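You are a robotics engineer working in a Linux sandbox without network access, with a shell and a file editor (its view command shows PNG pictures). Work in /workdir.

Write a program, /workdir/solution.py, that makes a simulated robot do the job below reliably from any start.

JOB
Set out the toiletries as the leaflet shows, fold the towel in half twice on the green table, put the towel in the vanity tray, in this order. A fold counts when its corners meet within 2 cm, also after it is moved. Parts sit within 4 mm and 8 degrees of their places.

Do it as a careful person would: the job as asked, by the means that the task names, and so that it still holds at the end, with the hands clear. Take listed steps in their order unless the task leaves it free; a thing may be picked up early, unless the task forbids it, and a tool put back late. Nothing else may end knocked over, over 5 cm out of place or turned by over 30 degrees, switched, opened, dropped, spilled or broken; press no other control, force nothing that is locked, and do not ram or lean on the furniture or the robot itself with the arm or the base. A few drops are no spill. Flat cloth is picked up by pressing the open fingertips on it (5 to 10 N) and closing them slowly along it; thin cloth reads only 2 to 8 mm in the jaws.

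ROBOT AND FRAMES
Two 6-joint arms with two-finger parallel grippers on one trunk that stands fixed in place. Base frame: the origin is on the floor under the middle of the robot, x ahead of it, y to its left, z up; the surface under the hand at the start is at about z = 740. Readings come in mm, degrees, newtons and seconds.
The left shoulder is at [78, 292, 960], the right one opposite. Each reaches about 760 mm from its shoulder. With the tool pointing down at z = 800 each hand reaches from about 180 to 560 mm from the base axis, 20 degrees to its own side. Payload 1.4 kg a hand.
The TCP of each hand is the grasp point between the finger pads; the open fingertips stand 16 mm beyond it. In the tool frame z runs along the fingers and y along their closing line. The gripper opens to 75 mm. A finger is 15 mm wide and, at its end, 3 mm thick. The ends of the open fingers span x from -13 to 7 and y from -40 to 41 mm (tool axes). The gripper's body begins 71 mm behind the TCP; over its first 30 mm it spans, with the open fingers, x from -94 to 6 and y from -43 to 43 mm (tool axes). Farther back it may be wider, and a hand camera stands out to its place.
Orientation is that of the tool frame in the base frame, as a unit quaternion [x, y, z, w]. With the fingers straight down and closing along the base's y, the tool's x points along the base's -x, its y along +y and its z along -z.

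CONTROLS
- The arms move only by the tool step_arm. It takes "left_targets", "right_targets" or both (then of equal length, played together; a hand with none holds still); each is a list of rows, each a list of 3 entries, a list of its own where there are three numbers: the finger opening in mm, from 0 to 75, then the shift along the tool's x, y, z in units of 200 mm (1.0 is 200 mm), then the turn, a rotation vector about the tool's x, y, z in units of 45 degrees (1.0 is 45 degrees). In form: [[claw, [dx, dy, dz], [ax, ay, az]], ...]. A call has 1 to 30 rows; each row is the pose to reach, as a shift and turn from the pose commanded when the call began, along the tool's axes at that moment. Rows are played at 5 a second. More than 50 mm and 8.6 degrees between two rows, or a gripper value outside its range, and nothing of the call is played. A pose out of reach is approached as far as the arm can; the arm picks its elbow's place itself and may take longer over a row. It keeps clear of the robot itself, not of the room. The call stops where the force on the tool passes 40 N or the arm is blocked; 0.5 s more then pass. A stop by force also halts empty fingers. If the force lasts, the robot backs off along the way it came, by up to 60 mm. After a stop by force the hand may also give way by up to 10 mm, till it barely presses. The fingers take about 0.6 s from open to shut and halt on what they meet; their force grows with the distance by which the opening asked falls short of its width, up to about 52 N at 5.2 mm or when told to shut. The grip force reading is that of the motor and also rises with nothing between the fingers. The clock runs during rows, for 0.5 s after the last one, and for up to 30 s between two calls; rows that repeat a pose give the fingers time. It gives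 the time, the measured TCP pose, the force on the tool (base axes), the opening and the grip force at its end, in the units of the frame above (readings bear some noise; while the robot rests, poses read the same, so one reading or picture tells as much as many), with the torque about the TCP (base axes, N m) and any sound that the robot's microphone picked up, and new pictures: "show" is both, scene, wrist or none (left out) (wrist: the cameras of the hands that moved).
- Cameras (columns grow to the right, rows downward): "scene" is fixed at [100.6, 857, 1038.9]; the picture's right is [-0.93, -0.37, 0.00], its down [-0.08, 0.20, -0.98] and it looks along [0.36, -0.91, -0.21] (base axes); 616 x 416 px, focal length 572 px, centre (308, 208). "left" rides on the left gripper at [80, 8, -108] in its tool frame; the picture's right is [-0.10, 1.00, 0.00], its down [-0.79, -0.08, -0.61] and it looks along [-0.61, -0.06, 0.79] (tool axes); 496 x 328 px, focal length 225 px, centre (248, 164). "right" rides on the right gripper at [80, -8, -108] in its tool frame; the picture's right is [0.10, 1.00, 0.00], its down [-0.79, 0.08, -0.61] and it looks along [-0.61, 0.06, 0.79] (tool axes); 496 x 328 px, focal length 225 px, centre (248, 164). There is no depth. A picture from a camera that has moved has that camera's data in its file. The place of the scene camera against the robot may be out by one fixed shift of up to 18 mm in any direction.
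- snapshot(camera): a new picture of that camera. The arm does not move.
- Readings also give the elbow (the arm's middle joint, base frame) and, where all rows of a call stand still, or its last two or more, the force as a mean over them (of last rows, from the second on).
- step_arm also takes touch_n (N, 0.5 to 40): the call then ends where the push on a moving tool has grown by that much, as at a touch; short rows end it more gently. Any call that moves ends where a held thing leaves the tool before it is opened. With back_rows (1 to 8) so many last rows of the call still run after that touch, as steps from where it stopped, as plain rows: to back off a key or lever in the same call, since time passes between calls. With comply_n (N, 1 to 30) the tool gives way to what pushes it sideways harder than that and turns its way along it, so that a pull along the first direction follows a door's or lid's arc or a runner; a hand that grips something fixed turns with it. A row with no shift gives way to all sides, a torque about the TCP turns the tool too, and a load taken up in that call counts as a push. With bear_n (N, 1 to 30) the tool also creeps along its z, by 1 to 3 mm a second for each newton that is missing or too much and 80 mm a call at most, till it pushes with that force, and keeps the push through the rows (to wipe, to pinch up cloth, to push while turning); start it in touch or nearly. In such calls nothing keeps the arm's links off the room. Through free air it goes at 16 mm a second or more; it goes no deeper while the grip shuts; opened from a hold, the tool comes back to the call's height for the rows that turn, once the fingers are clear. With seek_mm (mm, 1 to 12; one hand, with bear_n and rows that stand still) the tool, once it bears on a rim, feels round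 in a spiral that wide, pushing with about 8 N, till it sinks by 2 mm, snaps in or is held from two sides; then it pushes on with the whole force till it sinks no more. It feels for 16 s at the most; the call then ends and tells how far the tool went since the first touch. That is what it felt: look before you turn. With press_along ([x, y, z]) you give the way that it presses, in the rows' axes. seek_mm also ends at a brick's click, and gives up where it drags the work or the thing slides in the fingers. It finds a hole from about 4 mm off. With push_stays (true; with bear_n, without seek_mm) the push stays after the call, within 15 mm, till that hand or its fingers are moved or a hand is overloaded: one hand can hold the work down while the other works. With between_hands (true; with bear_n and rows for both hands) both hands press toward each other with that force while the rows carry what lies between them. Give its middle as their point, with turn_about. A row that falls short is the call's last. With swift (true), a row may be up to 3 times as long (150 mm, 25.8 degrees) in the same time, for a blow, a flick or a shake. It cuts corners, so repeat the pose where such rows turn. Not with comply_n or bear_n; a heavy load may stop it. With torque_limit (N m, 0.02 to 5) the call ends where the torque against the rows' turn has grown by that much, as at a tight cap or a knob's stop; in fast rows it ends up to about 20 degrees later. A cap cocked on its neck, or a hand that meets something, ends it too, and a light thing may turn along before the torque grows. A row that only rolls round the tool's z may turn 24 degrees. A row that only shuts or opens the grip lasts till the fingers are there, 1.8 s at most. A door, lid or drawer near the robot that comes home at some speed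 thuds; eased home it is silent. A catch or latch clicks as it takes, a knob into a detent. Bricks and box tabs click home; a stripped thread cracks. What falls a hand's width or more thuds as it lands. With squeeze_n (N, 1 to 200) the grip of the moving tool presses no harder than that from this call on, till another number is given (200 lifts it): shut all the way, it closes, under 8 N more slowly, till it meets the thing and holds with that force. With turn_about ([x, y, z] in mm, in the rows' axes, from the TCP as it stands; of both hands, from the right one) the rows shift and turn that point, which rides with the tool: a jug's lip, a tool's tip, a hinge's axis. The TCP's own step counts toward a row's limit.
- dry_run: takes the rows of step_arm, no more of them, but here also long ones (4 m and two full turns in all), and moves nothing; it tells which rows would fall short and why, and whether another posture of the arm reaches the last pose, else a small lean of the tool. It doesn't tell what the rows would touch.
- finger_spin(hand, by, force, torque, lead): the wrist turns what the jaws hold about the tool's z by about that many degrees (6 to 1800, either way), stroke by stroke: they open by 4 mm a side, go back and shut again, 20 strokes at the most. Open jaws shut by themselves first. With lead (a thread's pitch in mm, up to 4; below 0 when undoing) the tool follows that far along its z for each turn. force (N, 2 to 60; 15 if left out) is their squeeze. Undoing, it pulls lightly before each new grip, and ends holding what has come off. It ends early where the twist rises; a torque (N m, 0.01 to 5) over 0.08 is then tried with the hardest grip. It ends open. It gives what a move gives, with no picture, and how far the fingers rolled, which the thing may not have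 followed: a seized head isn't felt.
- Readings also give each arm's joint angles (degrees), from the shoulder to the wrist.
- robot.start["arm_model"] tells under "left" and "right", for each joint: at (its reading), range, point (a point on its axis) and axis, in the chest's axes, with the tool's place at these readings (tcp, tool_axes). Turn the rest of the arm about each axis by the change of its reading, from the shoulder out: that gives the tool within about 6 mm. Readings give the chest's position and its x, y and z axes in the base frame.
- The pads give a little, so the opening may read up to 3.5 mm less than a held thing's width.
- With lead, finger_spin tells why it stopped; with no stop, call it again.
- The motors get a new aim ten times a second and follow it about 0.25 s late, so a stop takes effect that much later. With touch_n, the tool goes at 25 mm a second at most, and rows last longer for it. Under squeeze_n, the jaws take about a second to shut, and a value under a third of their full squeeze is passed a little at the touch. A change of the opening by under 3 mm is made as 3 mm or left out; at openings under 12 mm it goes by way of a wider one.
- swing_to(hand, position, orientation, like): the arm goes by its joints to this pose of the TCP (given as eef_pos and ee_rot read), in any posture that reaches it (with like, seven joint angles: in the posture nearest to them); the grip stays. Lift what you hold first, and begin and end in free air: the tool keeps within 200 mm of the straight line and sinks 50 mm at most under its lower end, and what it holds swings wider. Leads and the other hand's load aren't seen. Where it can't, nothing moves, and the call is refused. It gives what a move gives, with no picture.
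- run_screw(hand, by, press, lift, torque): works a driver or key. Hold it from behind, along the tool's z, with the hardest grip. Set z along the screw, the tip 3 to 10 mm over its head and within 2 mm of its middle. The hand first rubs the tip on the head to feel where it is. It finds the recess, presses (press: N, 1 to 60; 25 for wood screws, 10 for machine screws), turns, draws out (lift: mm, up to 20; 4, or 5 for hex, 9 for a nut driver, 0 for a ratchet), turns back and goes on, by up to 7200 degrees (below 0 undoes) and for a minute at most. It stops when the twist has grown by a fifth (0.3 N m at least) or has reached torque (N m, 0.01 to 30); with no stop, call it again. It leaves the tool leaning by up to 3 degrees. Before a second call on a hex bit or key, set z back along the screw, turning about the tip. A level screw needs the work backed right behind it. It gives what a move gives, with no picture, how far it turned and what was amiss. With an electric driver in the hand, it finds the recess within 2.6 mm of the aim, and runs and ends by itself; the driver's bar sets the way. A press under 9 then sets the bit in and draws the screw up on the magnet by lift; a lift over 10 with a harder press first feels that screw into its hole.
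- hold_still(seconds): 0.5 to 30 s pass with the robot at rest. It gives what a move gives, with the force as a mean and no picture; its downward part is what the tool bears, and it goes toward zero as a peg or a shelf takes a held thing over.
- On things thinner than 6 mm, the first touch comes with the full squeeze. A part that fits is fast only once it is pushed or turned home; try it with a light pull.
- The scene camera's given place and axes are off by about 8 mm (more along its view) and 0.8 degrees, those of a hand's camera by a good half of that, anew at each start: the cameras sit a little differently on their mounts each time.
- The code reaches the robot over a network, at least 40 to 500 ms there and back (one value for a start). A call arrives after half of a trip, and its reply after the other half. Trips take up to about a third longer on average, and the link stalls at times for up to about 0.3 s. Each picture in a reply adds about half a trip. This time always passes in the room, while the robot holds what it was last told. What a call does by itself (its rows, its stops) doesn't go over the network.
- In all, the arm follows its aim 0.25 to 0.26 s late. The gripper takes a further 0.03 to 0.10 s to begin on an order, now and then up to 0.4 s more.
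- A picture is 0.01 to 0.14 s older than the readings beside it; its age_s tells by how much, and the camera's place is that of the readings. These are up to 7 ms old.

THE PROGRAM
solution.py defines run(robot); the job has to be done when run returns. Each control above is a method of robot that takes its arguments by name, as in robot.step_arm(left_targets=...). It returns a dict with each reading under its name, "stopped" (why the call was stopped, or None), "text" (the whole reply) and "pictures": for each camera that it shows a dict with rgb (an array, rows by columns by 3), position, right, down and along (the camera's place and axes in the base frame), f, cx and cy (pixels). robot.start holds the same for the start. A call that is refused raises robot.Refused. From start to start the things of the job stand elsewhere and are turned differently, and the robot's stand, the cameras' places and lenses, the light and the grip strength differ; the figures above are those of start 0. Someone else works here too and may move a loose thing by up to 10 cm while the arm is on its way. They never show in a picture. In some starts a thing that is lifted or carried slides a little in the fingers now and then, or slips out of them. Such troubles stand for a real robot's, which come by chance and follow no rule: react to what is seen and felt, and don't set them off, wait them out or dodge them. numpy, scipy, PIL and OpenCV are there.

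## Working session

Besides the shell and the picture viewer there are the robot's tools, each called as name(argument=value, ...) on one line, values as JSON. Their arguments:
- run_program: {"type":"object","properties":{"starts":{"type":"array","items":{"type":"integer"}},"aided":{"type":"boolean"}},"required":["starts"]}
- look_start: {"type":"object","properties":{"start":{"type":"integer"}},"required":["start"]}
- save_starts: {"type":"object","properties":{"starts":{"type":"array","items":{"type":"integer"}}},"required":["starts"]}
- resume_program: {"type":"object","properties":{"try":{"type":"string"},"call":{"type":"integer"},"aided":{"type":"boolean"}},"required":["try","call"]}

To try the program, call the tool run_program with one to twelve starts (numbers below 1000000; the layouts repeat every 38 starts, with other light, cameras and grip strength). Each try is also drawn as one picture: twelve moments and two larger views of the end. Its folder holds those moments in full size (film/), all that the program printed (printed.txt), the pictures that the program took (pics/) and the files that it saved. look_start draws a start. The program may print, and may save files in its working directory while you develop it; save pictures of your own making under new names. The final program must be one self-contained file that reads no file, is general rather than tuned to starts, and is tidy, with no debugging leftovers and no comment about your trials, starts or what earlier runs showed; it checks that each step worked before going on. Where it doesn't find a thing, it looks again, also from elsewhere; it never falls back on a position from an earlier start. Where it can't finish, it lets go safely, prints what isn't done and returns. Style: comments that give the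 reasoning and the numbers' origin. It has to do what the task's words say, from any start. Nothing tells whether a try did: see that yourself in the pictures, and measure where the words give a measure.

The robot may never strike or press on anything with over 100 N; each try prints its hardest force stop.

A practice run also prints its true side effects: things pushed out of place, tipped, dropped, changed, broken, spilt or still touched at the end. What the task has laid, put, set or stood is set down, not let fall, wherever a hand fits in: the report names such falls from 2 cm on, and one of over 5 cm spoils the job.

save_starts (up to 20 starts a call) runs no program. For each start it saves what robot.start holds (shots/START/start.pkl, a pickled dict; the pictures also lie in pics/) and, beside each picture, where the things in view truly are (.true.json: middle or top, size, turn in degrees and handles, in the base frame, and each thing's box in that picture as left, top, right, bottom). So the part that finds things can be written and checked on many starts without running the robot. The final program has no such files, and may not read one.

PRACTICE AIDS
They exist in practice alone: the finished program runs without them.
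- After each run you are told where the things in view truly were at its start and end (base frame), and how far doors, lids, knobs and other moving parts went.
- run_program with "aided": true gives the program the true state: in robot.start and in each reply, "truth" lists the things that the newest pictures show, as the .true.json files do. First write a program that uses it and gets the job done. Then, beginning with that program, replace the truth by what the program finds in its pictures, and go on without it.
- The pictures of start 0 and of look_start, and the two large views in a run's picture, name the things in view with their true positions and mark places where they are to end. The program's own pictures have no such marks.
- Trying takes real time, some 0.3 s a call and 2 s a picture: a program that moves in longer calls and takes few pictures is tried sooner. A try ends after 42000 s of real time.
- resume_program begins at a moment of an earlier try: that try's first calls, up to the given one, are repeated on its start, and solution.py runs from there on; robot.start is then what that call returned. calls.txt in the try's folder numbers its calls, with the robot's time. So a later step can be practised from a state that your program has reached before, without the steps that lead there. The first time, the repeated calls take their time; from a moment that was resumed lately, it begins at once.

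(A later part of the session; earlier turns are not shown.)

```bash
cd /workdir && sed -n 1,420p solution.py
```

```text
"""Set out the toiletries, fold the towel twice and lay it in the vanity tray.

The arms are soft and their readings are off by degrees, while a well leaves 1.4 mm of play. So the program
  1. calibrates each arm and its hand camera on the tray, whose edges it knows, and maps the table;
  2. finds each item by colour and shape, grips it, and feels it into its well;
  3. strokes the crumpled towel flat, folds it lengthwise with both hands and crosswise with one;
  4. draws the folded towel into the tray, and looks at the toiletries once more.
Each step is checked in new pictures, and done again from what they show if it has not worked.

Lengths are in mm and angles in degrees, in the base frame unless said otherwise. The sizes and colours of the things
are measured in the hand cameras' pictures, and the arms' properties from their readings against their commands.
"""
from collections import namedtuple
from contextlib import suppress

import cv2
import numpy as np
from scipy import ndimage
from scipy.spatial.transform import Rotation

TABLE_Z = 740.0
UP = np.array([0.0, 0.0, 1.0])
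OPEN = 75.0
TIP = 16.0  # the fingertips stand this far beyond the TCP


class Failure(Exception):
    """A step did not work."""


class Slipped(Failure):
    """The hand has lost what it held."""


# ---------------------------------------------------------------- geometry

def turn(degrees):
    """Rotation matrices for rotation vectors."""
    return Rotation.from_rotvec(np.radians(degrees)).as_matrix()


def turn_of(matrix):
    """Rotation vectors for rotation matrices."""
    return np.degrees(Rotation.from_matrix(matrix).as_rotvec())


def tool(yaw, pitch=0.0, roll=0.0):
    """Tool axes. With no pitch the fingers point down and the camera looks
    toward `yaw`; pitch swings the fingertips out that way."""
    angles = np.stack(np.broadcast_arrays(yaw, -np.asarray(pitch), roll), -1)
    return Rotation.from_euler("ZYX", angles, degrees=True).as_matrix() @ np.diag([-1.0, 1.0, -1.0])


def align(a, b):
    """The smallest rotation that turns the unit vector a into b."""
    axis = np.cross(a, b)
    return turn(unit(axis) * np.degrees(np.arctan2(norm(axis), np.dot(a, b))))


def heading(yaw):
    """Level unit vectors."""
    yaw = np.radians(yaw)
    return np.stack([np.cos(yaw), np.sin(yaw), 0 * yaw], -1)


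def bearing(v):
    return np.degrees(np.arctan2(v[..., 1], v[..., 0]))


def wrap(angle, period=360.0):
    return (angle + period / 2) % period - period / 2


def norm(v):
    return np.linalg.norm(v, axis=-1)


def unit(v):
    return v / (norm(v)[..., None] + 1e-9)


def at(xy, z):
    """The given points, moved to height z."""
    xy = np.asarray(xy, float)[..., :2]
    return np.concatenate([xy, np.broadcast_to(z, xy.shape[:-1])[..., None]], -1)


def grid(*axes):
    return np.stack(np.meshgrid(*axes, indexing="ij"), -1)


def between(rows, places):
    """Rows read off at fractional places."""
    return np.stack([np.interp(places, np.arange(len(rows)), column) for column in np.transpose(rows)], -1)


def apply(R, v):
    """R @ v for stacks of matrices and vectors."""
    return np.einsum("...ij,...j->...i", R, v)


# ---------------------------------------------------------------- the arms

# A joint trails its command by this much, as friction holds it against its soft drive.
DRAG = np.array([0.26, 0.72, 0.55, 0.48, 0.38, 0.33])
# The drives' stiffness, N mm per degree.
STIFFNESS = np.array([1300.0, 1300.0, 1300.0, 250.0, 250.0, 250.0])
# Half the play between motor and link. Gravity takes it up in the three pitch joints.
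PLAY = np.array([0.12, 0.0, 0.0, 0.0, 0.08, 0.0])
# Hand drawn in before its own shoulder, fingers down, high over the table.
PARKED = np.array([0.0, 2.0, 98.0, 80.0, 90.0, 0.0])
# What the arm's controller keeps the hand out of: the column under its shoulder, the plate that both
# columns stand on (its upper front corner), and the other upper arm (a radius about that shoulder).
COLUMN_RADIUS, COLUMN_TOP, PLINTH, UPPER_ARM = 70.0, 960.0, np.array([163.0, 425.0, 858.0]), 55.0
# The corners of the open fingertips that stand highest in a hand picture (tool axes).
TIP_MARKS = np.array([[7.0, -39.25, 14.0], [7.0, 39.25, 14.0]])


class Arm:
    """Kinematics of one arm, as read and as calibrated, and its present state."""

    def __init__(self, name, start):
        model, picture = start["arm_model"][name], start["pictures"][name]
        chest, axes = np.array(start["chest position"]), np.array(start["chest axes"])
        self.name = name
        self.joints = [i for i, axis in enumerate(model["axis"]) if np.any(axis)]
        self.q0 = np.array(model["at"])[self.joints]
        self.low, self.high = np.array(model["range"])[self.joints].T
        self.points = np.array(model["point"])[self.joints] @ axes + chest
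        self.axes = unit(np.array(model["axis"])[self.joints] @ axes)
        self.p0 = np.array(model["tcp"]) @ axes + chest
        self.R0 = turn(turn_of((np.array(model["tool_axes"]) @ axes).T))
        self.eye = self.R0.T @ (picture["position"] - self.p0)
        self.eye_axes = self.R0.T @ camera_axes(picture)
        self.base = self.points[0]
        # Joint offsets (6), shift of the whole arm (3), the camera's turn (3) and shift (3) on its mount.
        self.errors = np.zeros(15)
        self.q = self.q0.copy()
        self.command = self.q0.copy()
        self.slack = np.zeros(6)
        self.gap = self.opening = OPEN  # as asked and as read
        self.white = table_colour(picture["rgb"])

    def chain(self, q):
        """TCP, tool axes, joint points and joint axes for rows of joint angles."""
        q = np.atleast_2d(q)
        R, t, points, axes = np.tile(np.eye(3), (len(q), 1, 1)), 0.0, [], []
        for i in range(6):
            points.append(R @ self.points[i] + t)
            axes.append(R @ self.axes[i])
            R = R @ turn(np.outer(q[:, i] - self.q0[i], self.axes[i]))
            t = points[i] - R @ self.points[i]
        return R @ self.p0 + t, R @ self.R0, np.stack(points, 1), np.stack(axes, 1)

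    def jacobian(self, q):
        """Shift of the TCP and turn of the tool per degree of each joint."""
        p, _, points, axes = self.chain(q)
        return np.concatenate([np.radians(np.cross(axes, p[:, None] - points)), axes], 2).transpose(0, 2, 1)

    def lean(self, q, way=-UP):
        """What to add to the commands for each newton that the hand is to press this way."""
        return np.degrees(way @ self.jacobian(q)[:, :3]) / STIFFNESS

    def give(self):
        """How far the hand yields to each newton from below."""
        return -self.jacobian(self.q)[0, 2] @ self.lean(self.q)[0]

    def pose(self, q=None):
        """Where the hand truly is at these motor angles (by default, now)."""
        q = self.q + self.slack if q is None else q
        links = q + self.errors[:6]
        links[..., 1] += 0.25 * np.sin(np.radians(q[..., 1]))  # the arm bends as it leans out
        p, R = self.chain(links)[:2]
        p = p + self.errors[6:9]
        return (p, R) if q.ndim > 1 else (p[0], R[0])

    def mount(self):
        """The camera's true place and axes in the tool frame."""
        return self.eye + self.errors[12:], turn(self.errors[9:12]) @ self.eye_axes

    def camera(self, p, R):
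        eye, axes = self.mount()
        return p + R @ eye, R @ axes

    def solve(self, p, R, seed=None, margin=2.0):
        """Motor angles that truly bring the hand to the poses, and whether they do."""
        single = np.ndim(p) == 1 and np.ndim(R) == 2
        n = max(len(np.atleast_2d(p)), R.size // 9)
        p, R = np.broadcast_to(p, (n, 3)), np.broadcast_to(R, (n, 3, 3))
        if seed is None:
            seed = np.tile([0.0, 25.0, 80.0, 50.0, 90.0, 0.0], (n, 1))
            azimuth = bearing(p + R @ [-44.0, 0.0, -167.0] - self.base)  # of the wrist's middle
            seed[:, 0] = self.axes[0, 2] * azimuth
            seed[:, 5] = self.axes[0, 2] * wrap(azimuth + 90 - bearing(R[:, :, 1]))
        q, miss = self.converge(np.broadcast_to(seed, (n, 6)), p, R, 3.0, margin)
        reached = miss < 0.5
        if not reached.all():  # then the place matters more than the tilt
            q[~reached] = self.converge(q[~reached], p[~reached], R[~reached], 0.3, margin)[0]
        reached &= self.elbow_room(q) > 2 * margin
        return (q[0], reached[0]) if single else (q, reached)

    def elbow_room(self, q):
        """For rows of angles, how far the hand stays from the robot's own body."""
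        (p, R), balls = self.chain(q)[:2], hand_balls(60.0)
        centres = p[:, None] + balls[:, :3] @ R.transpose(0, 2, 1)
        column = norm(at(centres - self.base, np.maximum(centres[..., 2] - COLUMN_TOP, 0))) - COLUMN_RADIUS
        plinth = norm(np.maximum(np.maximum(centres, centres * [1, -1, 1]) - PLINTH, 0))
        other = norm((centres * [1, -1, 1] - self.base)[..., :2]) - UPPER_ARM
        return (np.minimum.reduce([column, plinth, other]) - balls[:, 3]).min(1)

    def converge(self, q, p, R, mm_per_degree, margin):
        """Damped Newton steps within the joints' ranges. Returns the angles and what they miss by."""
        weight = np.repeat([1, mm_per_degree], 3)
        low, high = self.low + margin, self.high - margin
        low[2] = 20 + margin  # the elbow is straight at 14 degrees
        for _ in range(14):
            now_p, now_R = self.pose(q)
            miss = np.c_[p - now_p, turn_of(R @ now_R.transpose(0, 2, 1))] * weight
            if np.abs(miss).max() < 0.01:
                break
            J = self.jacobian(q + self.errors[:6]) * weight[:, None]
            for _ in range(2):  # the second time without the joints that push against their stops
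                Jt = J.transpose(0, 2, 1)
                step = np.linalg.solve(Jt @ J + 0.02 * np.eye(6), Jt @ miss[..., None])[..., 0]
                J = J * ~(((q <= low) & (step < 0)) | ((q >= high) & (step > 0)))[:, None]
            q = np.clip(q + step / np.maximum(1, np.abs(step).max(1, keepdims=True) / 25), low, high)
        return np.array(q), norm(miss)

    def read(self, reply):
        """Take over a reply. Joints are read to 0.1 degrees, a millimetre at the
        hand; the finer reading of the TCP sharpens them."""
        q = np.array(reply[self.name + "_joint angles"])[self.joints]
        J = self.jacobian(q)[0, :3]
        miss = reply[self.name + "_eef_pos"] - self.chain(q)[0][0]
        self.follow(q + np.linalg.solve(J.T @ J + 10 * np.eye(6), J.T @ miss))
        self.opening = reply[self.name + "_finger_gap"]

    def follow(self, q):
        self.slack = np.clip(self.slack - (q - self.q), -PLAY, PLAY)
        self.q = q


def hand_balls(gap):
    """Balls (x, y, z, radius in tool axes) that fill out the fingers, the gripper and its camera."""
    finger = [(0, 2, 10, 6), (0, 4, -5, 7), (-14, 4, -5, 7), (-3, 7, -24, 11), (-26, 7, -24, 11),
              (-8, 11, -50, 16), (-40, 10, -52, 16), (-78, 8, -62, 16)]
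    balls = [(x, side * (gap / 2 + y), z, r) for x, y, z, r in finger for side in (-1, 1)]
    balls += [(x, y, -84, 22) for x in (-16, -44, -74) for y in (-24, 24)]
    balls += [(-44, 0, -130, 38), (-44, 0, -185, 38), (-100, 0, -185, 48),
              (10, 0, -120, 10), (35, 0, -120, 10), (60, 0, -120, 10), (88, 0, -118, 17)]
    return np.array(balls, float)


class Body:
    """Moves the arms and takes their pictures."""

    def __init__(self, robot):
        self.robot = robot
        self.left, self.right = self.arms = [Arm(name, robot.start) for name in ("left", "right")]

    def call(self, control, **arguments):
        reply = getattr(self.robot, control)(**arguments)
        for arm in self.arms:
            arm.read(reply)
        return reply

    def anchor(self, arm):
        """Rows count from the commanded pose, which no reading gives. Command the present pose
        outright, so that it is known from here on."""
        p, R = self.chain_pose(arm)
        like = np.zeros(7)
        like[arm.joints] = arm.command = arm.q.copy()
        try:
            self.call("swing_to", hand=arm.name, position=p.tolist(),
                      orientation=Rotation.from_matrix(R).as_quat().tolist(), like=like.tolist())
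        except self.robot.Refused:
            pass  # the reading is then the best guess

    @staticmethod
    def chain_pose(arm):
        p, R = arm.chain(arm.q)[:2]
        return p[0], R[0]

    def play(self, tracks, **options):
        """Send rows of commanded joint angles and openings, {arm: (angles, gaps)}."""
        tracks, before = split_long_rows(tracks), {arm: arm.gap for arm in tracks}
        while all(len(gaps) for _, gaps in tracks.values()):
            rows, count = {}, 30
            for arm, (angles, gaps) in tracks.items():
                p, R = arm.chain(np.r_[[arm.command], angles[:count]])[:2]
                shifts, turns = (p[1:] - p[0]) @ R[0] / 200, turn_of(R[0].T @ R[1:]) / 45
                rows[arm] = [[float(np.clip(gap, 0, OPEN)), shift.tolist(), turned.tolist()]
                             for gap, shift, turned in zip(gaps, shifts, turns)]
                # Far from the call's first pose, a small turn is a long step of the rotation vector.
                count = min([len(turns), *np.flatnonzero(norm(np.diff(turns, axis=0)) > 8.4 / 45) + 1])
            reply = self.call("step_arm", **{arm.name + "_targets": rows[arm][:count] for arm in rows}, **options)
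            for arm, (angles, gaps) in tracks.items():
                arm.command, arm.gap = angles[count - 1], rows[arm][count - 1][0]
                tracks[arm] = angles[count:], gaps[count:]
            if reply["stopped"]:
                for arm in tracks:
                    self.anchor(arm)
                    if before[arm] > 0:  # the fingers have halted too
                        arm.gap = arm.opening
                raise (Slipped if "left the tool" in reply["stopped"] else Failure)(reply["stopped"])
            if "hand out of reach" in reply["text"]:  # that ends the call for both hands
                short = max(norm(arm.pose(arm.command)[0] - arm.pose()[0]) for arm in tracks)
                for arm in tracks:
                    self.anchor(arm)
                if short > 15:
                    raise Failure("an arm did not get to its goal")

    def track(self, tracks, press=0.0, way=-UP, **options):
        """Lead the joints along rows of angles, commanding each ahead by its drag and by what it takes to press (N)."""
        commands = {}
        for arm, (angles, gaps) in tracks.items():
            lead, leads = np.clip(arm.command - arm.q, -DRAG, DRAG), []
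            for q in angles:
                lead = np.clip(lead + 12 * (q - arm.q), -DRAG, DRAG)
                leads.append(lead)
                arm.follow(q)
            commands[arm] = (angles + leads + press * arm.lean(angles, way), gaps)
        self.play(commands, **options)

    def move_all(self, paths, speed=150.0, **options):
        """Move hands together in straight lines through {arm: [(p, R) or (p, R, gap), ...]}."""
        knots, spans = {}, 1e-3
        for arm, path in paths.items():
            p, R = (np.array([now] + [knot[i] for knot in path]) for i, now in enumerate(arm.pose()))
            gaps = [arm.gap]
            for knot in path:
                gaps.append(knot[2] if len(knot) > 2 else gaps[-1])
            turns = turn_of(R[1:] @ R[:-1].transpose(0, 2, 1))
            knots[arm] = p, R, turns, gaps
            spans = np.maximum(spans, np.maximum(norm(np.diff(p, axis=0)) / speed, norm(turns) / 30))
        share = timing(spans)
        leg = np.minimum(share.astype(int), len(spans) - 1)
        part = (share - leg)[:, None]
        tracks = {}
        for arm, (p, R, turns, gaps) in knots.items():
            angles = arm.solve(p[leg] + part * (p[leg + 1] - p[leg]), turn(part * turns[leg]) @ R[leg], arm.q)[0]
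            tracks[arm] = angles, np.interp(share, np.arange(len(gaps)), gaps)
        self.track(tracks, **options)

    def move(self, arm, *path, **options):
        self.move_all({arm: path}, **options)

    def swing(self, goals, speed=190.0):
        """Move by the joints to {arm: angles}, or through rows of them. That stays in reach all the way."""
        stops, spans = {arm: np.vstack([arm.q, q]) for arm, q in goals.items()}, 1e-3
        for arm, q in stops.items():
            p, R = arm.pose(between(q, np.linspace(0, len(q) - 1, 10 * len(q) - 9)))
            steps = np.maximum(norm(np.diff(p, axis=0)) / speed, norm(turn_of(R[1:] @ R[:-1].transpose(0, 2, 1))) / 32)
            spans = np.maximum(spans, 10 * steps.reshape(-1, 10).max(1))
        self.track({arm: (between(q, timing(spans)), arm.gap) for arm, q in stops.items()})

    def nudge(self, arm, tip, goal):
        """A small step of a point of the tool toward a goal. Any joint that turns back sticks and then jumps, so
        only the shoulder and the wrist are used: on the way down they keep their direction."""
        (p, R), J, fine = arm.pose(), arm.jacobian(arm.q)[0], [1, 3, 4]
        step, lead = np.zeros(6), arm.command - arm.q
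        step[fine] = np.linalg.solve((J[:3] + np.radians(np.cross(J[3:].T, R @ tip)).T)[:, fine], goal - p - R @ tip)
        pull = np.sign(step) * np.clip(np.sign(step) * lead, 0.7 * DRAG, 1.3 * DRAG)
        lead = np.where(np.abs(step) > 0.09, step + pull, np.clip(lead, -0.5 * DRAG, 0.5 * DRAG))
        self.play({arm: ((arm.q + lead)[None], arm.gap)})
        p, R = arm.pose()
        return p + R @ tip

    def lower(self, arm, tip, goal):
        """Let a point of the tool down to a goal, in steps so short that the soft arm presses with 3 N at most.
        Returns where the point has got to."""
        step = np.clip(2.5 * arm.give(), 4, 9)
        halts, point = 0, arm.pose()[0] + arm.pose()[1] @ tip
        while halts < 2 and point[2] > goal[2] + 0.5:
            before, point = point, self.nudge(arm, tip, at(goal, max(point[2] - step, goal[2] - 2.5)))
            halts += point[2] > before[2] - 1.2
        return point

    def grip(self, arm, gap, rows=1, press=0.0, **options):
        """Work the fingers, over that many rows, with the arm at rest or first made to press down (N)."""
        gaps = np.r_[[arm.gap] * (2 if press else 0), np.linspace(arm.gap, gap, rows + 1)[1:]]
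        leans = np.outer(np.linspace(0.7, 1, len(gaps)), press * arm.lean(arm.q))
        self.play({arm: (arm.command + leans, gaps)}, **options)

    def lift_hands(self):
        for arm in self.arms:
            p, R = arm.pose()
            if p[2] < TABLE_Z + 90:
                with suppress(Failure):  # then it has risen as far as it can
                    self.move(arm, (at(p, TABLE_Z + 130), R), speed=100)

    def look(self, arm):
        self.call("hold_still", seconds=0.5)  # a picture is older than its pose, so the arm must be at rest
        return View(arm, self.robot.snapshot(camera=arm.name)["pictures"][arm.name])


def split_long_rows(tracks):
    """Put in rows wherever a step would come near the limit of 50 mm and 8.6 degrees."""
    rows, parts = {}, 1
    for arm, (angles, gaps) in tracks.items():
        rows[arm] = np.c_[np.r_[[arm.command], angles], np.r_[arm.gap, np.broadcast_to(gaps, len(angles))]]
        p, R = arm.chain(rows[arm][:, :6])[:2]
        sizes = np.maximum(norm(np.diff(p, axis=0)) / 48, norm(turn_of(R[1:] @ R[:-1].transpose(0, 2, 1))) / 7.6)
        parts = np.maximum(parts, np.ceil(sizes).astype(int))
    for arm, r in rows.items():
        rows[arm] = np.concatenate([np.linspace(a, b, n + 1)[1:] for a, b, n in zip(r, r[1:], parts)])
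    return {arm: (r[:, :6], r[:, 6]) for arm, r in rows.items()}


def timing(spans):
    """How far along legs of these durations (s) each row is, easing in and out over two rows."""
    ends = np.r_[0, np.cumsum(spans)]
    steps = np.convolve(np.ones(int(np.ceil(5 * ends[-1]))), [1, 2, 1])
    return np.interp(np.cumsum(steps) / steps.sum() * ends[-1], ends, np.arange(len(ends)))


# ---------------------------------------------------------------- pictures

def camera_axes(picture):
    return turn(turn_of(np.c_[picture["right"], picture["down"], picture["along"]]))
```

```bash
cd /workdir && sed -n 420,880p solution.py
```

```text
    return turn(turn_of(np.c_[picture["right"], picture["down"], picture["along"]]))


def log_colour(rgb):
    """log(red / green) and log(blue / green): these hardly change in a shadow."""
    logs = np.log(cv2.GaussianBlur(rgb.astype(np.float32), (0, 0), 0.8) + 3)
    return logs[..., 0] - logs[..., 1], logs[..., 2] - logs[..., 1]


def table_colour(rgb):
    """The table's colour in one camera. All colours are measured against it,
    which takes out the cast of that camera and of the light."""
    red, blue = log_colour(rgb)
    green = (red + blue < -0.18) & (red < 0.04) & (red > -0.4) & (blue > -0.45) & (rgb[..., 1] > 45)
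    return np.array([np.median(red[green]), np.median(blue[green])]) if green.any() else np.array([-0.19, -0.17])


class View:
    """One hand picture with the calibrated pose of its camera."""

    def __init__(self, arm, picture):
        self.arm, self.opening = arm, arm.opening
        self.f, self.middle = picture["f"], np.array([picture["cx"], picture["cy"]]) - 0.5
        self.size = np.array(picture["rgb"].shape[1::-1])
        self.rgb = picture["rgb"] * np.exp([-arm.white[0], 0, -arm.white[1]]).astype(np.float32)
        self.light = self.rgb.mean(2)
        self.red, self.blue = log_colour(self.rgb)
        # The picture's own pose is given more finely than the joint readings.
        R = camera_axes(picture) @ arm.eye_axes.T
        read_p, read_R = arm.chain(arm.q)[:2]
        miss = np.r_[picture["position"] - R @ arm.eye - read_p[0], turn_of(R @ read_R[0].T)]
        self.q = arm.q + np.linalg.solve(arm.jacobian(arm.q)[0], miss) + arm.slack
        self.place()

    def place(self):
        """Work out the camera's pose and what its own hand hides, by the present calibration."""
        self.eye, self.axes = self.arm.camera(*self.arm.pose(self.q))
        finger = np.array([(7, 0, 15), (7, 3, 15), (-6, 0, 16), (6, 24, -60), (6, 28, -72), (6, 19, -45),
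                           (6, 0, -72), (-94, 0, -58), (-94, 24, -72)], float)
        parts = [(finger + [0, self.opening / 2, 0]) * [1, side, 1] for side in (-1, 1)]
        parts.append(grid([-94.0, 6.0], [-45.0, 45.0], [-100.0, -63.0]).reshape(-1, 3))
        hand = np.zeros(self.light.shape, np.uint8)
        for part in parts:
            cv2.fillConvexPoly(hand, cv2.convexHull(np.rint(self.project(part, *self.arm.mount())).astype(np.int32)), 1)
        self.free = cv2.dilate(hand, np.ones((5, 5), np.uint8)) == 0

    def project(self, points, eye=None, axes=None):
        local = (points - self.eye) @ self.axes if eye is None else (points - eye) @ axes
        return local[..., :2] / np.maximum(local[..., 2:], 1) * self.f + self.middle

    def rays(self, pixels):
        return at((pixels - self.middle) / self.f, 1.0) @ self.axes.T

    def hit(self, pixels, z):
        """Where the pixels' rays meet the level z."""
        rays = self.rays(pixels)
        return self.eye + rays * ((z - self.eye[2]) / np.minimum(rays[..., 2:], -1e-3))

    def sample(self, image, points):
        """What an image of this view shows at points in the room (0 outside the picture)."""
        return pick(image, self.project(points))

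    def table(self, darkest=14):
        return self.free & (self.red < 0.11) & (self.red + self.blue < 0.16) & (self.light > darkest)

    def wood(self):
        return self.free & (self.red > 0.37) & (self.blue < -0.08)


def pick(image, pixels):
    columns, rows = np.reshape(pixels, (-1, 2)).T
    return ndimage.map_coordinates(np.asarray(image, np.float32), [rows, columns], order=1).reshape(pixels.shape[:-1])


def strongest(slopes, offsets):
    """For each row of slopes across an edge: where it peaks, to a fraction of a step, and how high."""
    rows, i = np.arange(len(slopes)), slopes[:, 1:-1].argmax(1) + 1
    before, peak, after = slopes[rows, i - 1], slopes[rows, i], slopes[rows, i + 1]
    fraction = np.clip(0.5 * (before - after) / (before - 2 * peak + after - 1e-9), -0.5, 0.5)
    proper = (peak >= np.maximum(before, after)) & (np.minimum(before, after) > 0)
    return offsets[i] + fraction * (offsets[1] - offsets[0]), peak * proper


# ---------------------------------------------------------------- the tray

# The tray's own frame: origin on the floor under its middle, x along the row of wells from the soap's
# toward the bottles', y from that row toward the towel's compartment. Sizes as measured on the tray.
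TRAY_HALF = np.array([138.0, 142.0])
TRAY_TOP = TABLE_Z + 24
TRAY_FLOOR = TABLE_Z + 6
BAY_MIDDLE, BAY_HALF = np.array([0.0, 34.0]), np.array([130.0, 100.0])
WELL_Y = -104.0
ROUND_WELLS = [(110.0, 16.4), (60.0, 16.4), (10.0, 16.4), (-100.0, 24.6)]  # x, radius
SQUARE_WELL_X, SQUARE_WELL_HALF = -40.0, np.array([12.3, 18.3])
SEATS = np.array([[x, WELL_Y, TRAY_TOP - depth] for x, depth in ((110, 16), (60, 16), (10, 16), (-40, 16), (-100, 6))])
BEVEL = 0.7  # rims are rounded, so their dark side shows this much wider


class Tray:
    """Where the tray stands."""

    def __init__(self, x, y, yaw):
        self.origin, self.yaw, self.axes = np.array([x, y, 0.0]), yaw, turn(yaw * UP)
        self.filled = []  # seats that are taken

    def to_room(self, points):
        return np.asarray(points) @ self.axes.T + self.origin

    def to_own(self, points):
        return (points - self.origin) @ self.axes

    def ground(self, point):
        """The height on which a thing stands here."""
        own = self.to_own(point)[:2]
        for seat in SEATS:
            if norm(own - seat[:2]) < 8:
                return seat[2]
        if (np.abs(own - BAY_MIDDLE) < BAY_HALF).all():
            return TRAY_FLOOR
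        return TRAY_TOP if (np.abs(own) < TRAY_HALF).all() else TABLE_Z


def tray_edges(eye, rough, filled):
    """Points on the tray's edges that show well from `eye` (tray frame), the level direction toward their
    brighter or wooden side, and whether they stand against the table. The light comes from above, so
    tops are bright and walls dark. Left out are walls seen nearly edge-on, which blur two edges, and
    whatever lies in the shade of a filled well."""
    points, sides, outer = [], [], []

    def add(xy, side, z, shows, outline=False):
        for seat in filled:
            shows = shows & (norm(xy - seat[:2]) > 30)
        points.append(at(xy, z)[shows])
        sides.append(at(side, 0.0)[shows])
        outer.append(np.full(shows.sum(), outline))

    def facing(xy, normal):
        return ((eye[:2] - xy) * normal).sum(1) / (eye[2] - TRAY_TOP)

    def rectangle(middle, half, count):
        normal = np.repeat([[1, 0], [0, 1], [-1, 0], [0, -1]], count, 0)
        along = np.tile(np.linspace(-1, 1, count + 2)[1:-1], 4)[:, None] * normal[:, ::-1]
        return middle + (normal + along) * half, normal

    xy, out = rectangle(0, TRAY_HALF, 28)
    add(xy, -out, TRAY_TOP, facing(xy, out) < -0.02, True)
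    add(xy, -out, TABLE_Z, facing(xy, out) > (-0.02 if rough else 0.3), True)
    if rough:  # from far off, only the outline cannot be mistaken for another edge
        return np.concatenate(points), np.concatenate(sides), np.concatenate(outer)
    add(xy, -out, TRAY_TOP, facing(xy, out) > 0.3)
    for middle, half, count in ((BAY_MIDDLE, BAY_HALF, 24), ([SQUARE_WELL_X, WELL_Y], SQUARE_WELL_HALF, 4)):
        xy, out = rectangle(middle, half + BEVEL, count)
        add(xy, out, TRAY_TOP, facing(xy, -out) > 0.25)
    out = heading(np.arange(0, 360, 18))[:, :2]
    for x, radius in ROUND_WELLS:
        xy = [x, WELL_Y] + (radius + BEVEL) * out
        add(xy, out, TRAY_TOP, (facing(xy, -out) > 0.25) | (radius < 20))  # the deep wells are dark all round
    return np.concatenate(points), np.concatenate(sides), np.concatenate(outer)


class TrayFit:
    """The camera's pose in the tray's frame, found by laying the tray's edges on those of a picture.
    The search begins `aside` from the view's own pose, and each mm off that pose costs `trust` pixels."""

    def __init__(self, view, tray, near=False, trust=0.05, aside=(0, 0)):
        self.view = view
        eye, axes = tray.to_own(view.eye), tray.axes.T @ view.axes
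        warmth = view.rgb[..., 0] - view.rgb[..., 1]

        def camera(x):  # turns are in fifths of a degree, about a millimetre on the table
            return eye + x[:3], turn(x[3:6] / 5) @ axes

        x = np.r_[aside, np.zeros(5)]
        for reach in (20, 12, 8, 6, 4, 2.5, 2)[2 * near:]:  # pixels within which an edge is sought
            points, sides, outer = tray_edges(camera(x)[0], reach > 10, tray.filled)
            pixels = view.project(points, *camera(x))
            along = unit(view.project(points + np.cross(sides, UP), *camera(x)) - pixels)
            across = view.project(points + sides, *camera(x)) - pixels
            across = unit(across - along * (across * along).sum(1, keepdims=True))
            offsets = np.arange(-reach - 3, reach + 3.1, 0.5)
            lines = pixels[:, None] + offsets[:, None] * across[:, None]
            values = np.where(outer[:, None], pick(warmth, lines), pick(view.light, lines))
            slopes = ndimage.gaussian_filter1d(values, 1.5, axis=1, order=1)[:, 5:-5]
            red, free = pick(view.red, lines), pick(view.free, lines) > 0.9
            beyond = np.where(outer[:, None], red[:, :-10] < 0.17, red[:, :-10] > 0.3)
            found, height = strongest(slopes * (beyond & (red[:, 10:] > 0.3) & free[:, 10:] & free[:, :-10]),
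                                      offsets[5:-5])
            seen = height > 0.8
            points, across, inner = points[seen], across[seen], ~outer[seen]
            edge = pixels[seen] + found[seen, None] * across

            def misses(x):  # blur moves a light-to-dark edge toward the dark, by about 0.3 px
                miss = ((view.project(points, *camera(x)) - edge) * across).sum(1) + inner * (x[6] - 0.3)
                return np.r_[miss, trust * x[:6], 3 * x[6]]

            x, J, miss = robust_fit(misses, x, len(points), max(reach / 6, 0.4))
        self.eye, self.axes = camera(x)
        self.spread = 0.4 ** 2 * np.linalg.inv(J.T @ J)[:6, :6]
        agree = np.abs(miss) < 0.7
        wells = (np.abs(points[:, 1] - WELL_Y) < 28) & (np.abs(points[:, 0]) < 130)
        self.count, self.wells = agree.sum(), (agree & wells).sum()
        self.fair = self.count + 5 > 0.2 * free.all(1).sum()  # enough where a load hides much of the tray
        self.good = self.count > max(50, 0.7 * len(agree)) and self.wells > max(16, 0.6 * wells.sum())

    def to_room(self, points):
        """Where points of the tray lie as this camera, and so its hand, must reckon them."""
        return self.view.eye + (points - self.eye) @ self.axes @ self.view.axes.T

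    def tray(self):
        """Where the tray stands if the view's own pose is right."""
        R = self.view.axes @ self.axes.T
        middle = self.view.hit(self.view.project(TRAY_TOP * UP, self.eye, self.axes), TRAY_TOP)
        return Tray(middle[0], middle[1], bearing(R[:, 0]))


def robust_fit(misses, x, count, scale, rounds=5):
    """Gauss-Newton steps in which the first `count` misses weigh less the farther they exceed `scale`."""
    for _ in range(rounds):
        miss = misses(x)
        weight = np.ones(len(miss))
        weight[:count] = (1 + (miss[:count] / scale) ** 2) ** -0.5
        J = np.array([misses(x + 0.01 * step) - miss for step in np.eye(len(x))]).T / 0.01 * weight[:, None]
        x = x - np.linalg.lstsq(J, miss * weight, rcond=None)[0]
    return x, J, misses(x)[:count]


def spot_tray(view):
    """The best place for a tray-sized square of wood with green around it, and its score (1 is perfect)."""
    cells = grid(np.arange(100, 950, 8.0), np.arange(-750, 750, 8.0))
    wood, table = (view.sample(image, at(cells, TRAY_TOP - 8)) for image in (view.wood(), view.table()))
    around = at(grid(*[np.arange(-272, 273, 8.0)] * 2), 0.0)
    best = []
    for yaw in range(-45, 45, 5):
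        out = np.abs(around @ turn(yaw * UP)).max(2)
        inside, ring = (out < 140).astype(np.float32), ((out > 140) & (out < 190)).astype(np.float32)
        score = (cv2.filter2D(wood, -1, inside - ring, borderType=cv2.BORDER_CONSTANT)
                 + cv2.filter2D(table, -1, 0.5 * ring - inside, borderType=cv2.BORDER_CONSTANT))
        best.append((score.max() / (inside + 0.5 * ring).sum(), *cells.reshape(-1, 2)[score.argmax()], yaw))
    return max(best)


def find_tray(view):
    """Fit the tray with no guess. Its outline is nearly square, so the wells tell which way it faces."""
    score, x, y, yaw = spot_tray(view)
    if score < 0.2:
        return None
    fit = max((TrayFit(view, Tray(x, y, yaw + quarter)) for quarter in (0, 90, 180, -90)), key=lambda f: f.wells)
    return fit if fit.good else None


# ---------------------------------------------------------------- calibration

# Likely sizes of Arm.errors: the wrist's joints are read worst.
ERROR_SIZES = np.array([0.6, 0.8, 0.8, 3, 3, 3, 10, 6, 6, 0.4, 0.4, 0.4, 5, 5, 5])


def fingertip_pixels(views):
    """The open fingers are the only thing that stays put and dark in all of a hand's pictures."""
    mean = np.mean([view.rgb.max(2) for view in views], 0)
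    arm, tips = views[0].arm, []
    for column, row in views[0].project(TIP_MARKS, arm.eye, arm.eye_axes).astype(int):
        window = mean[row - 30:row + 35, column - 35:column + 35]
        dark = cv2.resize(window, None, fx=4, fy=4) < (np.percentile(window, 2) + np.percentile(window, 60)) / 2
        labels = ndimage.label(dark)[0]
        rows, columns = np.nonzero(labels == np.bincount(labels[-1], minlength=2)[1:].argmax() + 1)
        if not len(rows):
            raise Failure("the fingers do not show in the %s camera" % arm.name)
        tips.append([column - 35.5 + (columns[rows < rows.min() + 10].mean() + 0.5) / 4, row - 30.5 + rows.min() / 4])
    return np.array(tips)


def adjust(tray, fits, tips):
    """Choose the arms' errors and the tray's place that best explain all fits and fingertip pixels."""
    arms = list(dict.fromkeys(fit.view.arm for fit in fits))
    own = {arm: [fit for fit in fits if fit.view.arm is arm] for arm in arms}
    # What the model leaves unexplained: about 0.4 mm and 0.08 degrees a view.
    weights = {arm: np.array([np.linalg.inv(np.linalg.cholesky(fit.spread + 0.4 ** 2 * np.eye(6))) for fit in own[arm]])
               for arm in arms}

    def misses(x):
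        place, seen, rest = Tray(*x[:3]), [], []
        for arm, errors in zip(arms, x[3:].reshape(-1, 15)):
            arm.errors = errors
            eyes, axes = arm.camera(*arm.pose(np.array([fit.view.q for fit in own[arm]])))
            turns = turn_of(place.axes.T @ axes @ np.array([fit.axes.T for fit in own[arm]]))
            seen.append(apply(weights[arm], np.c_[place.to_own(eyes) - [fit.eye for fit in own[arm]], 5 * turns]))
            rest.append(errors / ERROR_SIZES)
            if arm in tips:
                rest.append((own[arm][0].view.project(TIP_MARKS, *arm.mount()) - tips[arm]).ravel() / 0.4)
        return np.concatenate([np.concatenate(seen).ravel()] + rest)

    x = np.concatenate([[*tray.origin[:2], tray.yaw]] + [arm.errors for arm in arms])
    for scale in (30, 3):
        x = robust_fit(misses, x, 6 * len(fits), scale, rounds=4)[0]
    for fit in fits:
        fit.view.place()
    return Tray(*x[:3])


def calibration_postures(view, tray, count):
    """Postures of the view's arm that show the tray and between them tell most about the arm's errors."""
    arm = view.arm
    q = np.random.default_rng(0).uniform([-40, -5, 45, 20, 55, -85], [40, 55, 125, 84, 125, 85], (12000, 6))
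    q[:, 0] += arm.axes[0, 2] * bearing(tray.origin - arm.base)
    p, R = arm.pose(q)
    balls = hand_balls(OPEN)
    room = p[:, None] + balls[:, :3] @ R.transpose(0, 2, 1)
    own = tray.to_own(room)
    # The room is not mapped yet: stay high, short of the leaflet, near the tray and off the other arm.
    safe = ((room[..., 2] - balls[:, 3] > 885) & (own[..., 0] < 110) & (own[..., 1] - balls[:, 3] > -260)
            & (room[..., 0] > 190) & (room[..., 1] * np.sign(arm.base[1]) > -130)).all(1)
    marks = tray.to_room(at(grid([-120, -40, 40, 120], [-130, -80, 30, 130]).reshape(-1, 2), TRAY_TOP))

    def pixels(q):
        eyes, axes = arm.camera(*arm.pose(q))
        return view.project(marks, eyes[:, None], axes)

    q = q[safe]
    shown = pick(view.free, pixels(q))
    keep = shown.mean(1) >= min(0.75, np.sort(shown.mean(1))[-60:].min(initial=1))
    q, shown = q[keep], shown[keep]
    errors, before, slopes = arm.errors, pixels(q), []
    for step in np.diag(0.1 * ERROR_SIZES):
        arm.errors = errors + step
        slopes.append((10 * (pixels(q) - before) * shown[..., None]).reshape(len(q), -1))
    arm.errors = errors
    gains = np.einsum("ink,jnk->nij", slopes, slopes)
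    known, chosen = np.eye(15), []
    for _ in range(min(count, len(q))):
        worth = np.linalg.slogdet(known + gains)[1]
        worth[chosen] = -np.inf
        chosen.append(worth.argmax())
        known = known + gains[chosen[-1]]
    return sorted(q[chosen], key=lambda angles: angles[5])


def calibrate(body):
    """Find the tray and use it as the gauge for both arms. Returns it and the views taken."""
    views, first = [], None
    for arm in body.arms:
        body.anchor(arm)
    for left, right in ((25, 25), (0, 45), (50, 5), (-25, 20)):
        body.swing({body.left: PARKED + [left, 0, 0, 0, 0, 0], body.right: PARKED + [right, 0, 0, 0, 0, 0]})
        views += [body.look(arm) for arm in body.arms]
        first = max(filter(None, map(find_tray, views[-2:])), key=lambda fit: fit.wells, default=None)
        if first and first.wells > 35:
            break
    else:
        raise Failure("the vanity tray was not found")
    fits, tips = [first], {}
    tray = adjust(first.tray(), fits, tips)
    for arm in sorted(body.arms, key=lambda arm: arm is not first.view.arm):
        own = [view for view in views if view.arm is arm]
        for q in calibration_postures(own[0], tray, 7):
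            body.swing({other: q if other is arm else PARKED for other in body.arms})
            own.append(body.look(arm))
            views.append(own[-1])
            fit = TrayFit(own[-1], tray)
            fit = fit if fit.good else find_tray(own[-1])
            if fit and abs(wrap(fit.tray().yaw - tray.yaw)) < 30:
                fits.append(fit)
                tray = adjust(tray, fits, tips)
        if sum(fit.view.arm is arm for fit in fits) < 3:
            raise Failure("the %s camera could not measure the tray" % arm.name)
        tips[arm] = fingertip_pixels(own)
        tray = adjust(tray, fits, tips)
    for view in views:
        view.place()
    return tray, views


# ---------------------------------------------------------------- the room

CRUISE = 900.0  # a hand at this height passes over everything on the table but the leaflet
NO_LOAD = np.zeros((0, 4))


class Chart:
    """A grid of square cells on the level, for maps."""

    def __init__(self, low, high, step):
        self.low, self.step = np.array(low[:2], float), step
        self.cells = grid(np.arange(low[0], high[0], step), np.arange(low[1], high[1], step))

    def read(self, image, points):
        return pick(image, ((points[..., :2] - self.low) / self.step)[..., ::-1])

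    @staticmethod
    def hull(mask):
        corners = cv2.convexHull(np.argwhere(mask)[:, ::-1].astype(np.int32))
        return cv2.fillConvexPoly(np.zeros(mask.shape, np.uint8), corners, 1) > 0

    def depth(self, mask):
        """How far each cell lies inside the mask; below zero outside."""
        return (ndimage.distance_transform_edt(mask) - ndimage.distance_transform_edt(~mask)
                + np.where(mask, -0.5, 0.5)) * self.step


def largest(mask):
    labels = ndimage.label(mask)[0]
    return labels == np.bincount(labels.ravel(), minlength=2)[1:].argmax() + 1


class Room:
    """Where the table is, what stands on it, and how the hands get about without meeting anything."""

    def __init__(self, body, tray, views):
        self.body, self.tray = body, tray
        self.chart = Chart([-400, -850], [1300, 1300], 5.0)
        self.green = self.seen = 0
        self.things = {}  # name: balls (x, y, z, radius)
        self.add(views)
        for arm in body.arms:  # look on toward the table's ends, as far as the way is known to be free
            for swung in (-20, -45, -70, -95):
                q = PARKED + [swung, 0, 0, 0, 0, 0]
                p, R = arm.pose(q)
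                if self.clearance(arm, p, R) < 20 or self.chart.read(self.table, p - 250 * R[:, 0]) < 0:
                    break
                body.swing({arm: q})
                views.append(body.look(arm))
                self.add(views[-1:])

    def add(self, views):
        chart, cells = self.chart, at(self.chart.cells, TABLE_Z)
        for view in views:
            green = ndimage.binary_opening(view.table() & (np.hypot(view.red, view.blue) < 0.12), iterations=2)
            self.green = self.green + (view.sample(green, cells) > 0.5)
            self.seen = self.seen + (view.sample(view.free, cells) > 0.5)
        own = self.tray.to_own(cells)[..., :2]
        tray = (np.abs(own) < TRAY_HALF + 4).all(-1)
        top = largest((self.green > 0) | tray)
        top = chart.hull(top & (self.green >= np.maximum(2, 0.8 * self.seen)))
        # Behind the tray, whatever hides the table is the leaflet's stand. Beyond the table there may be
        # walls, except on the robot's side.
        stand = top & (own[..., 0] > TRAY_HALF[0] + 4) & (self.green < np.maximum(1, 0.25 * self.seen))
        stand = ndimage.binary_opening(stand, np.ones((9, 9)))
        shoulders = np.min([norm(chart.cells - arm.base[:2]) for arm in self.body.arms], 0) < 130
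        self.air, self.stand = chart.depth(chart.hull(top | shoulders)), chart.depth(stand)
        self.table = chart.depth(top & ~stand)
        self.place_tray(self.tray)

    def place_tray(self, tray):
        beside = (np.abs(tray.to_own(at(self.chart.cells, 0.0))[..., :2]) > TRAY_HALF + 4).any(-1)
        for balls in self.things.values():  # what is in the tray goes along with it
            if self.tray.ground(balls[0, :3]) > TABLE_Z:
                balls[:, :3] = tray.to_room(self.tray.to_own(balls[:, :3]))
        self.tray, self.bare = tray, self.chart.depth((self.table > 0) & beside)

    def tray_astray(self, views):
        """Whether the views show table where the tray should be, or wood beside it."""
        ring = heading(np.arange(0, 360, 3.0))[:, :2]
        ring /= np.abs(ring).max(1, keepdims=True)
        inside, outside = (self.tray.to_room(at(ring * (TRAY_HALF + more), TABLE_Z + 12)) for more in (-8, 22))
        return any(view.sample(view.table(), inside).sum() + view.sample(view.wood(), outside).sum() > 14
                   for view in views)

    def look_at_tray(self):
        """The tray is loose. Take over a new place for it if a picture fits that clearly better. Returns the views."""
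        tray, fits, views = self.tray, [], self.look(self.tray.to_room([-65, -45, TRAY_TOP]))
        if not views:
            raise Failure("there is no room to look at the tray")
```

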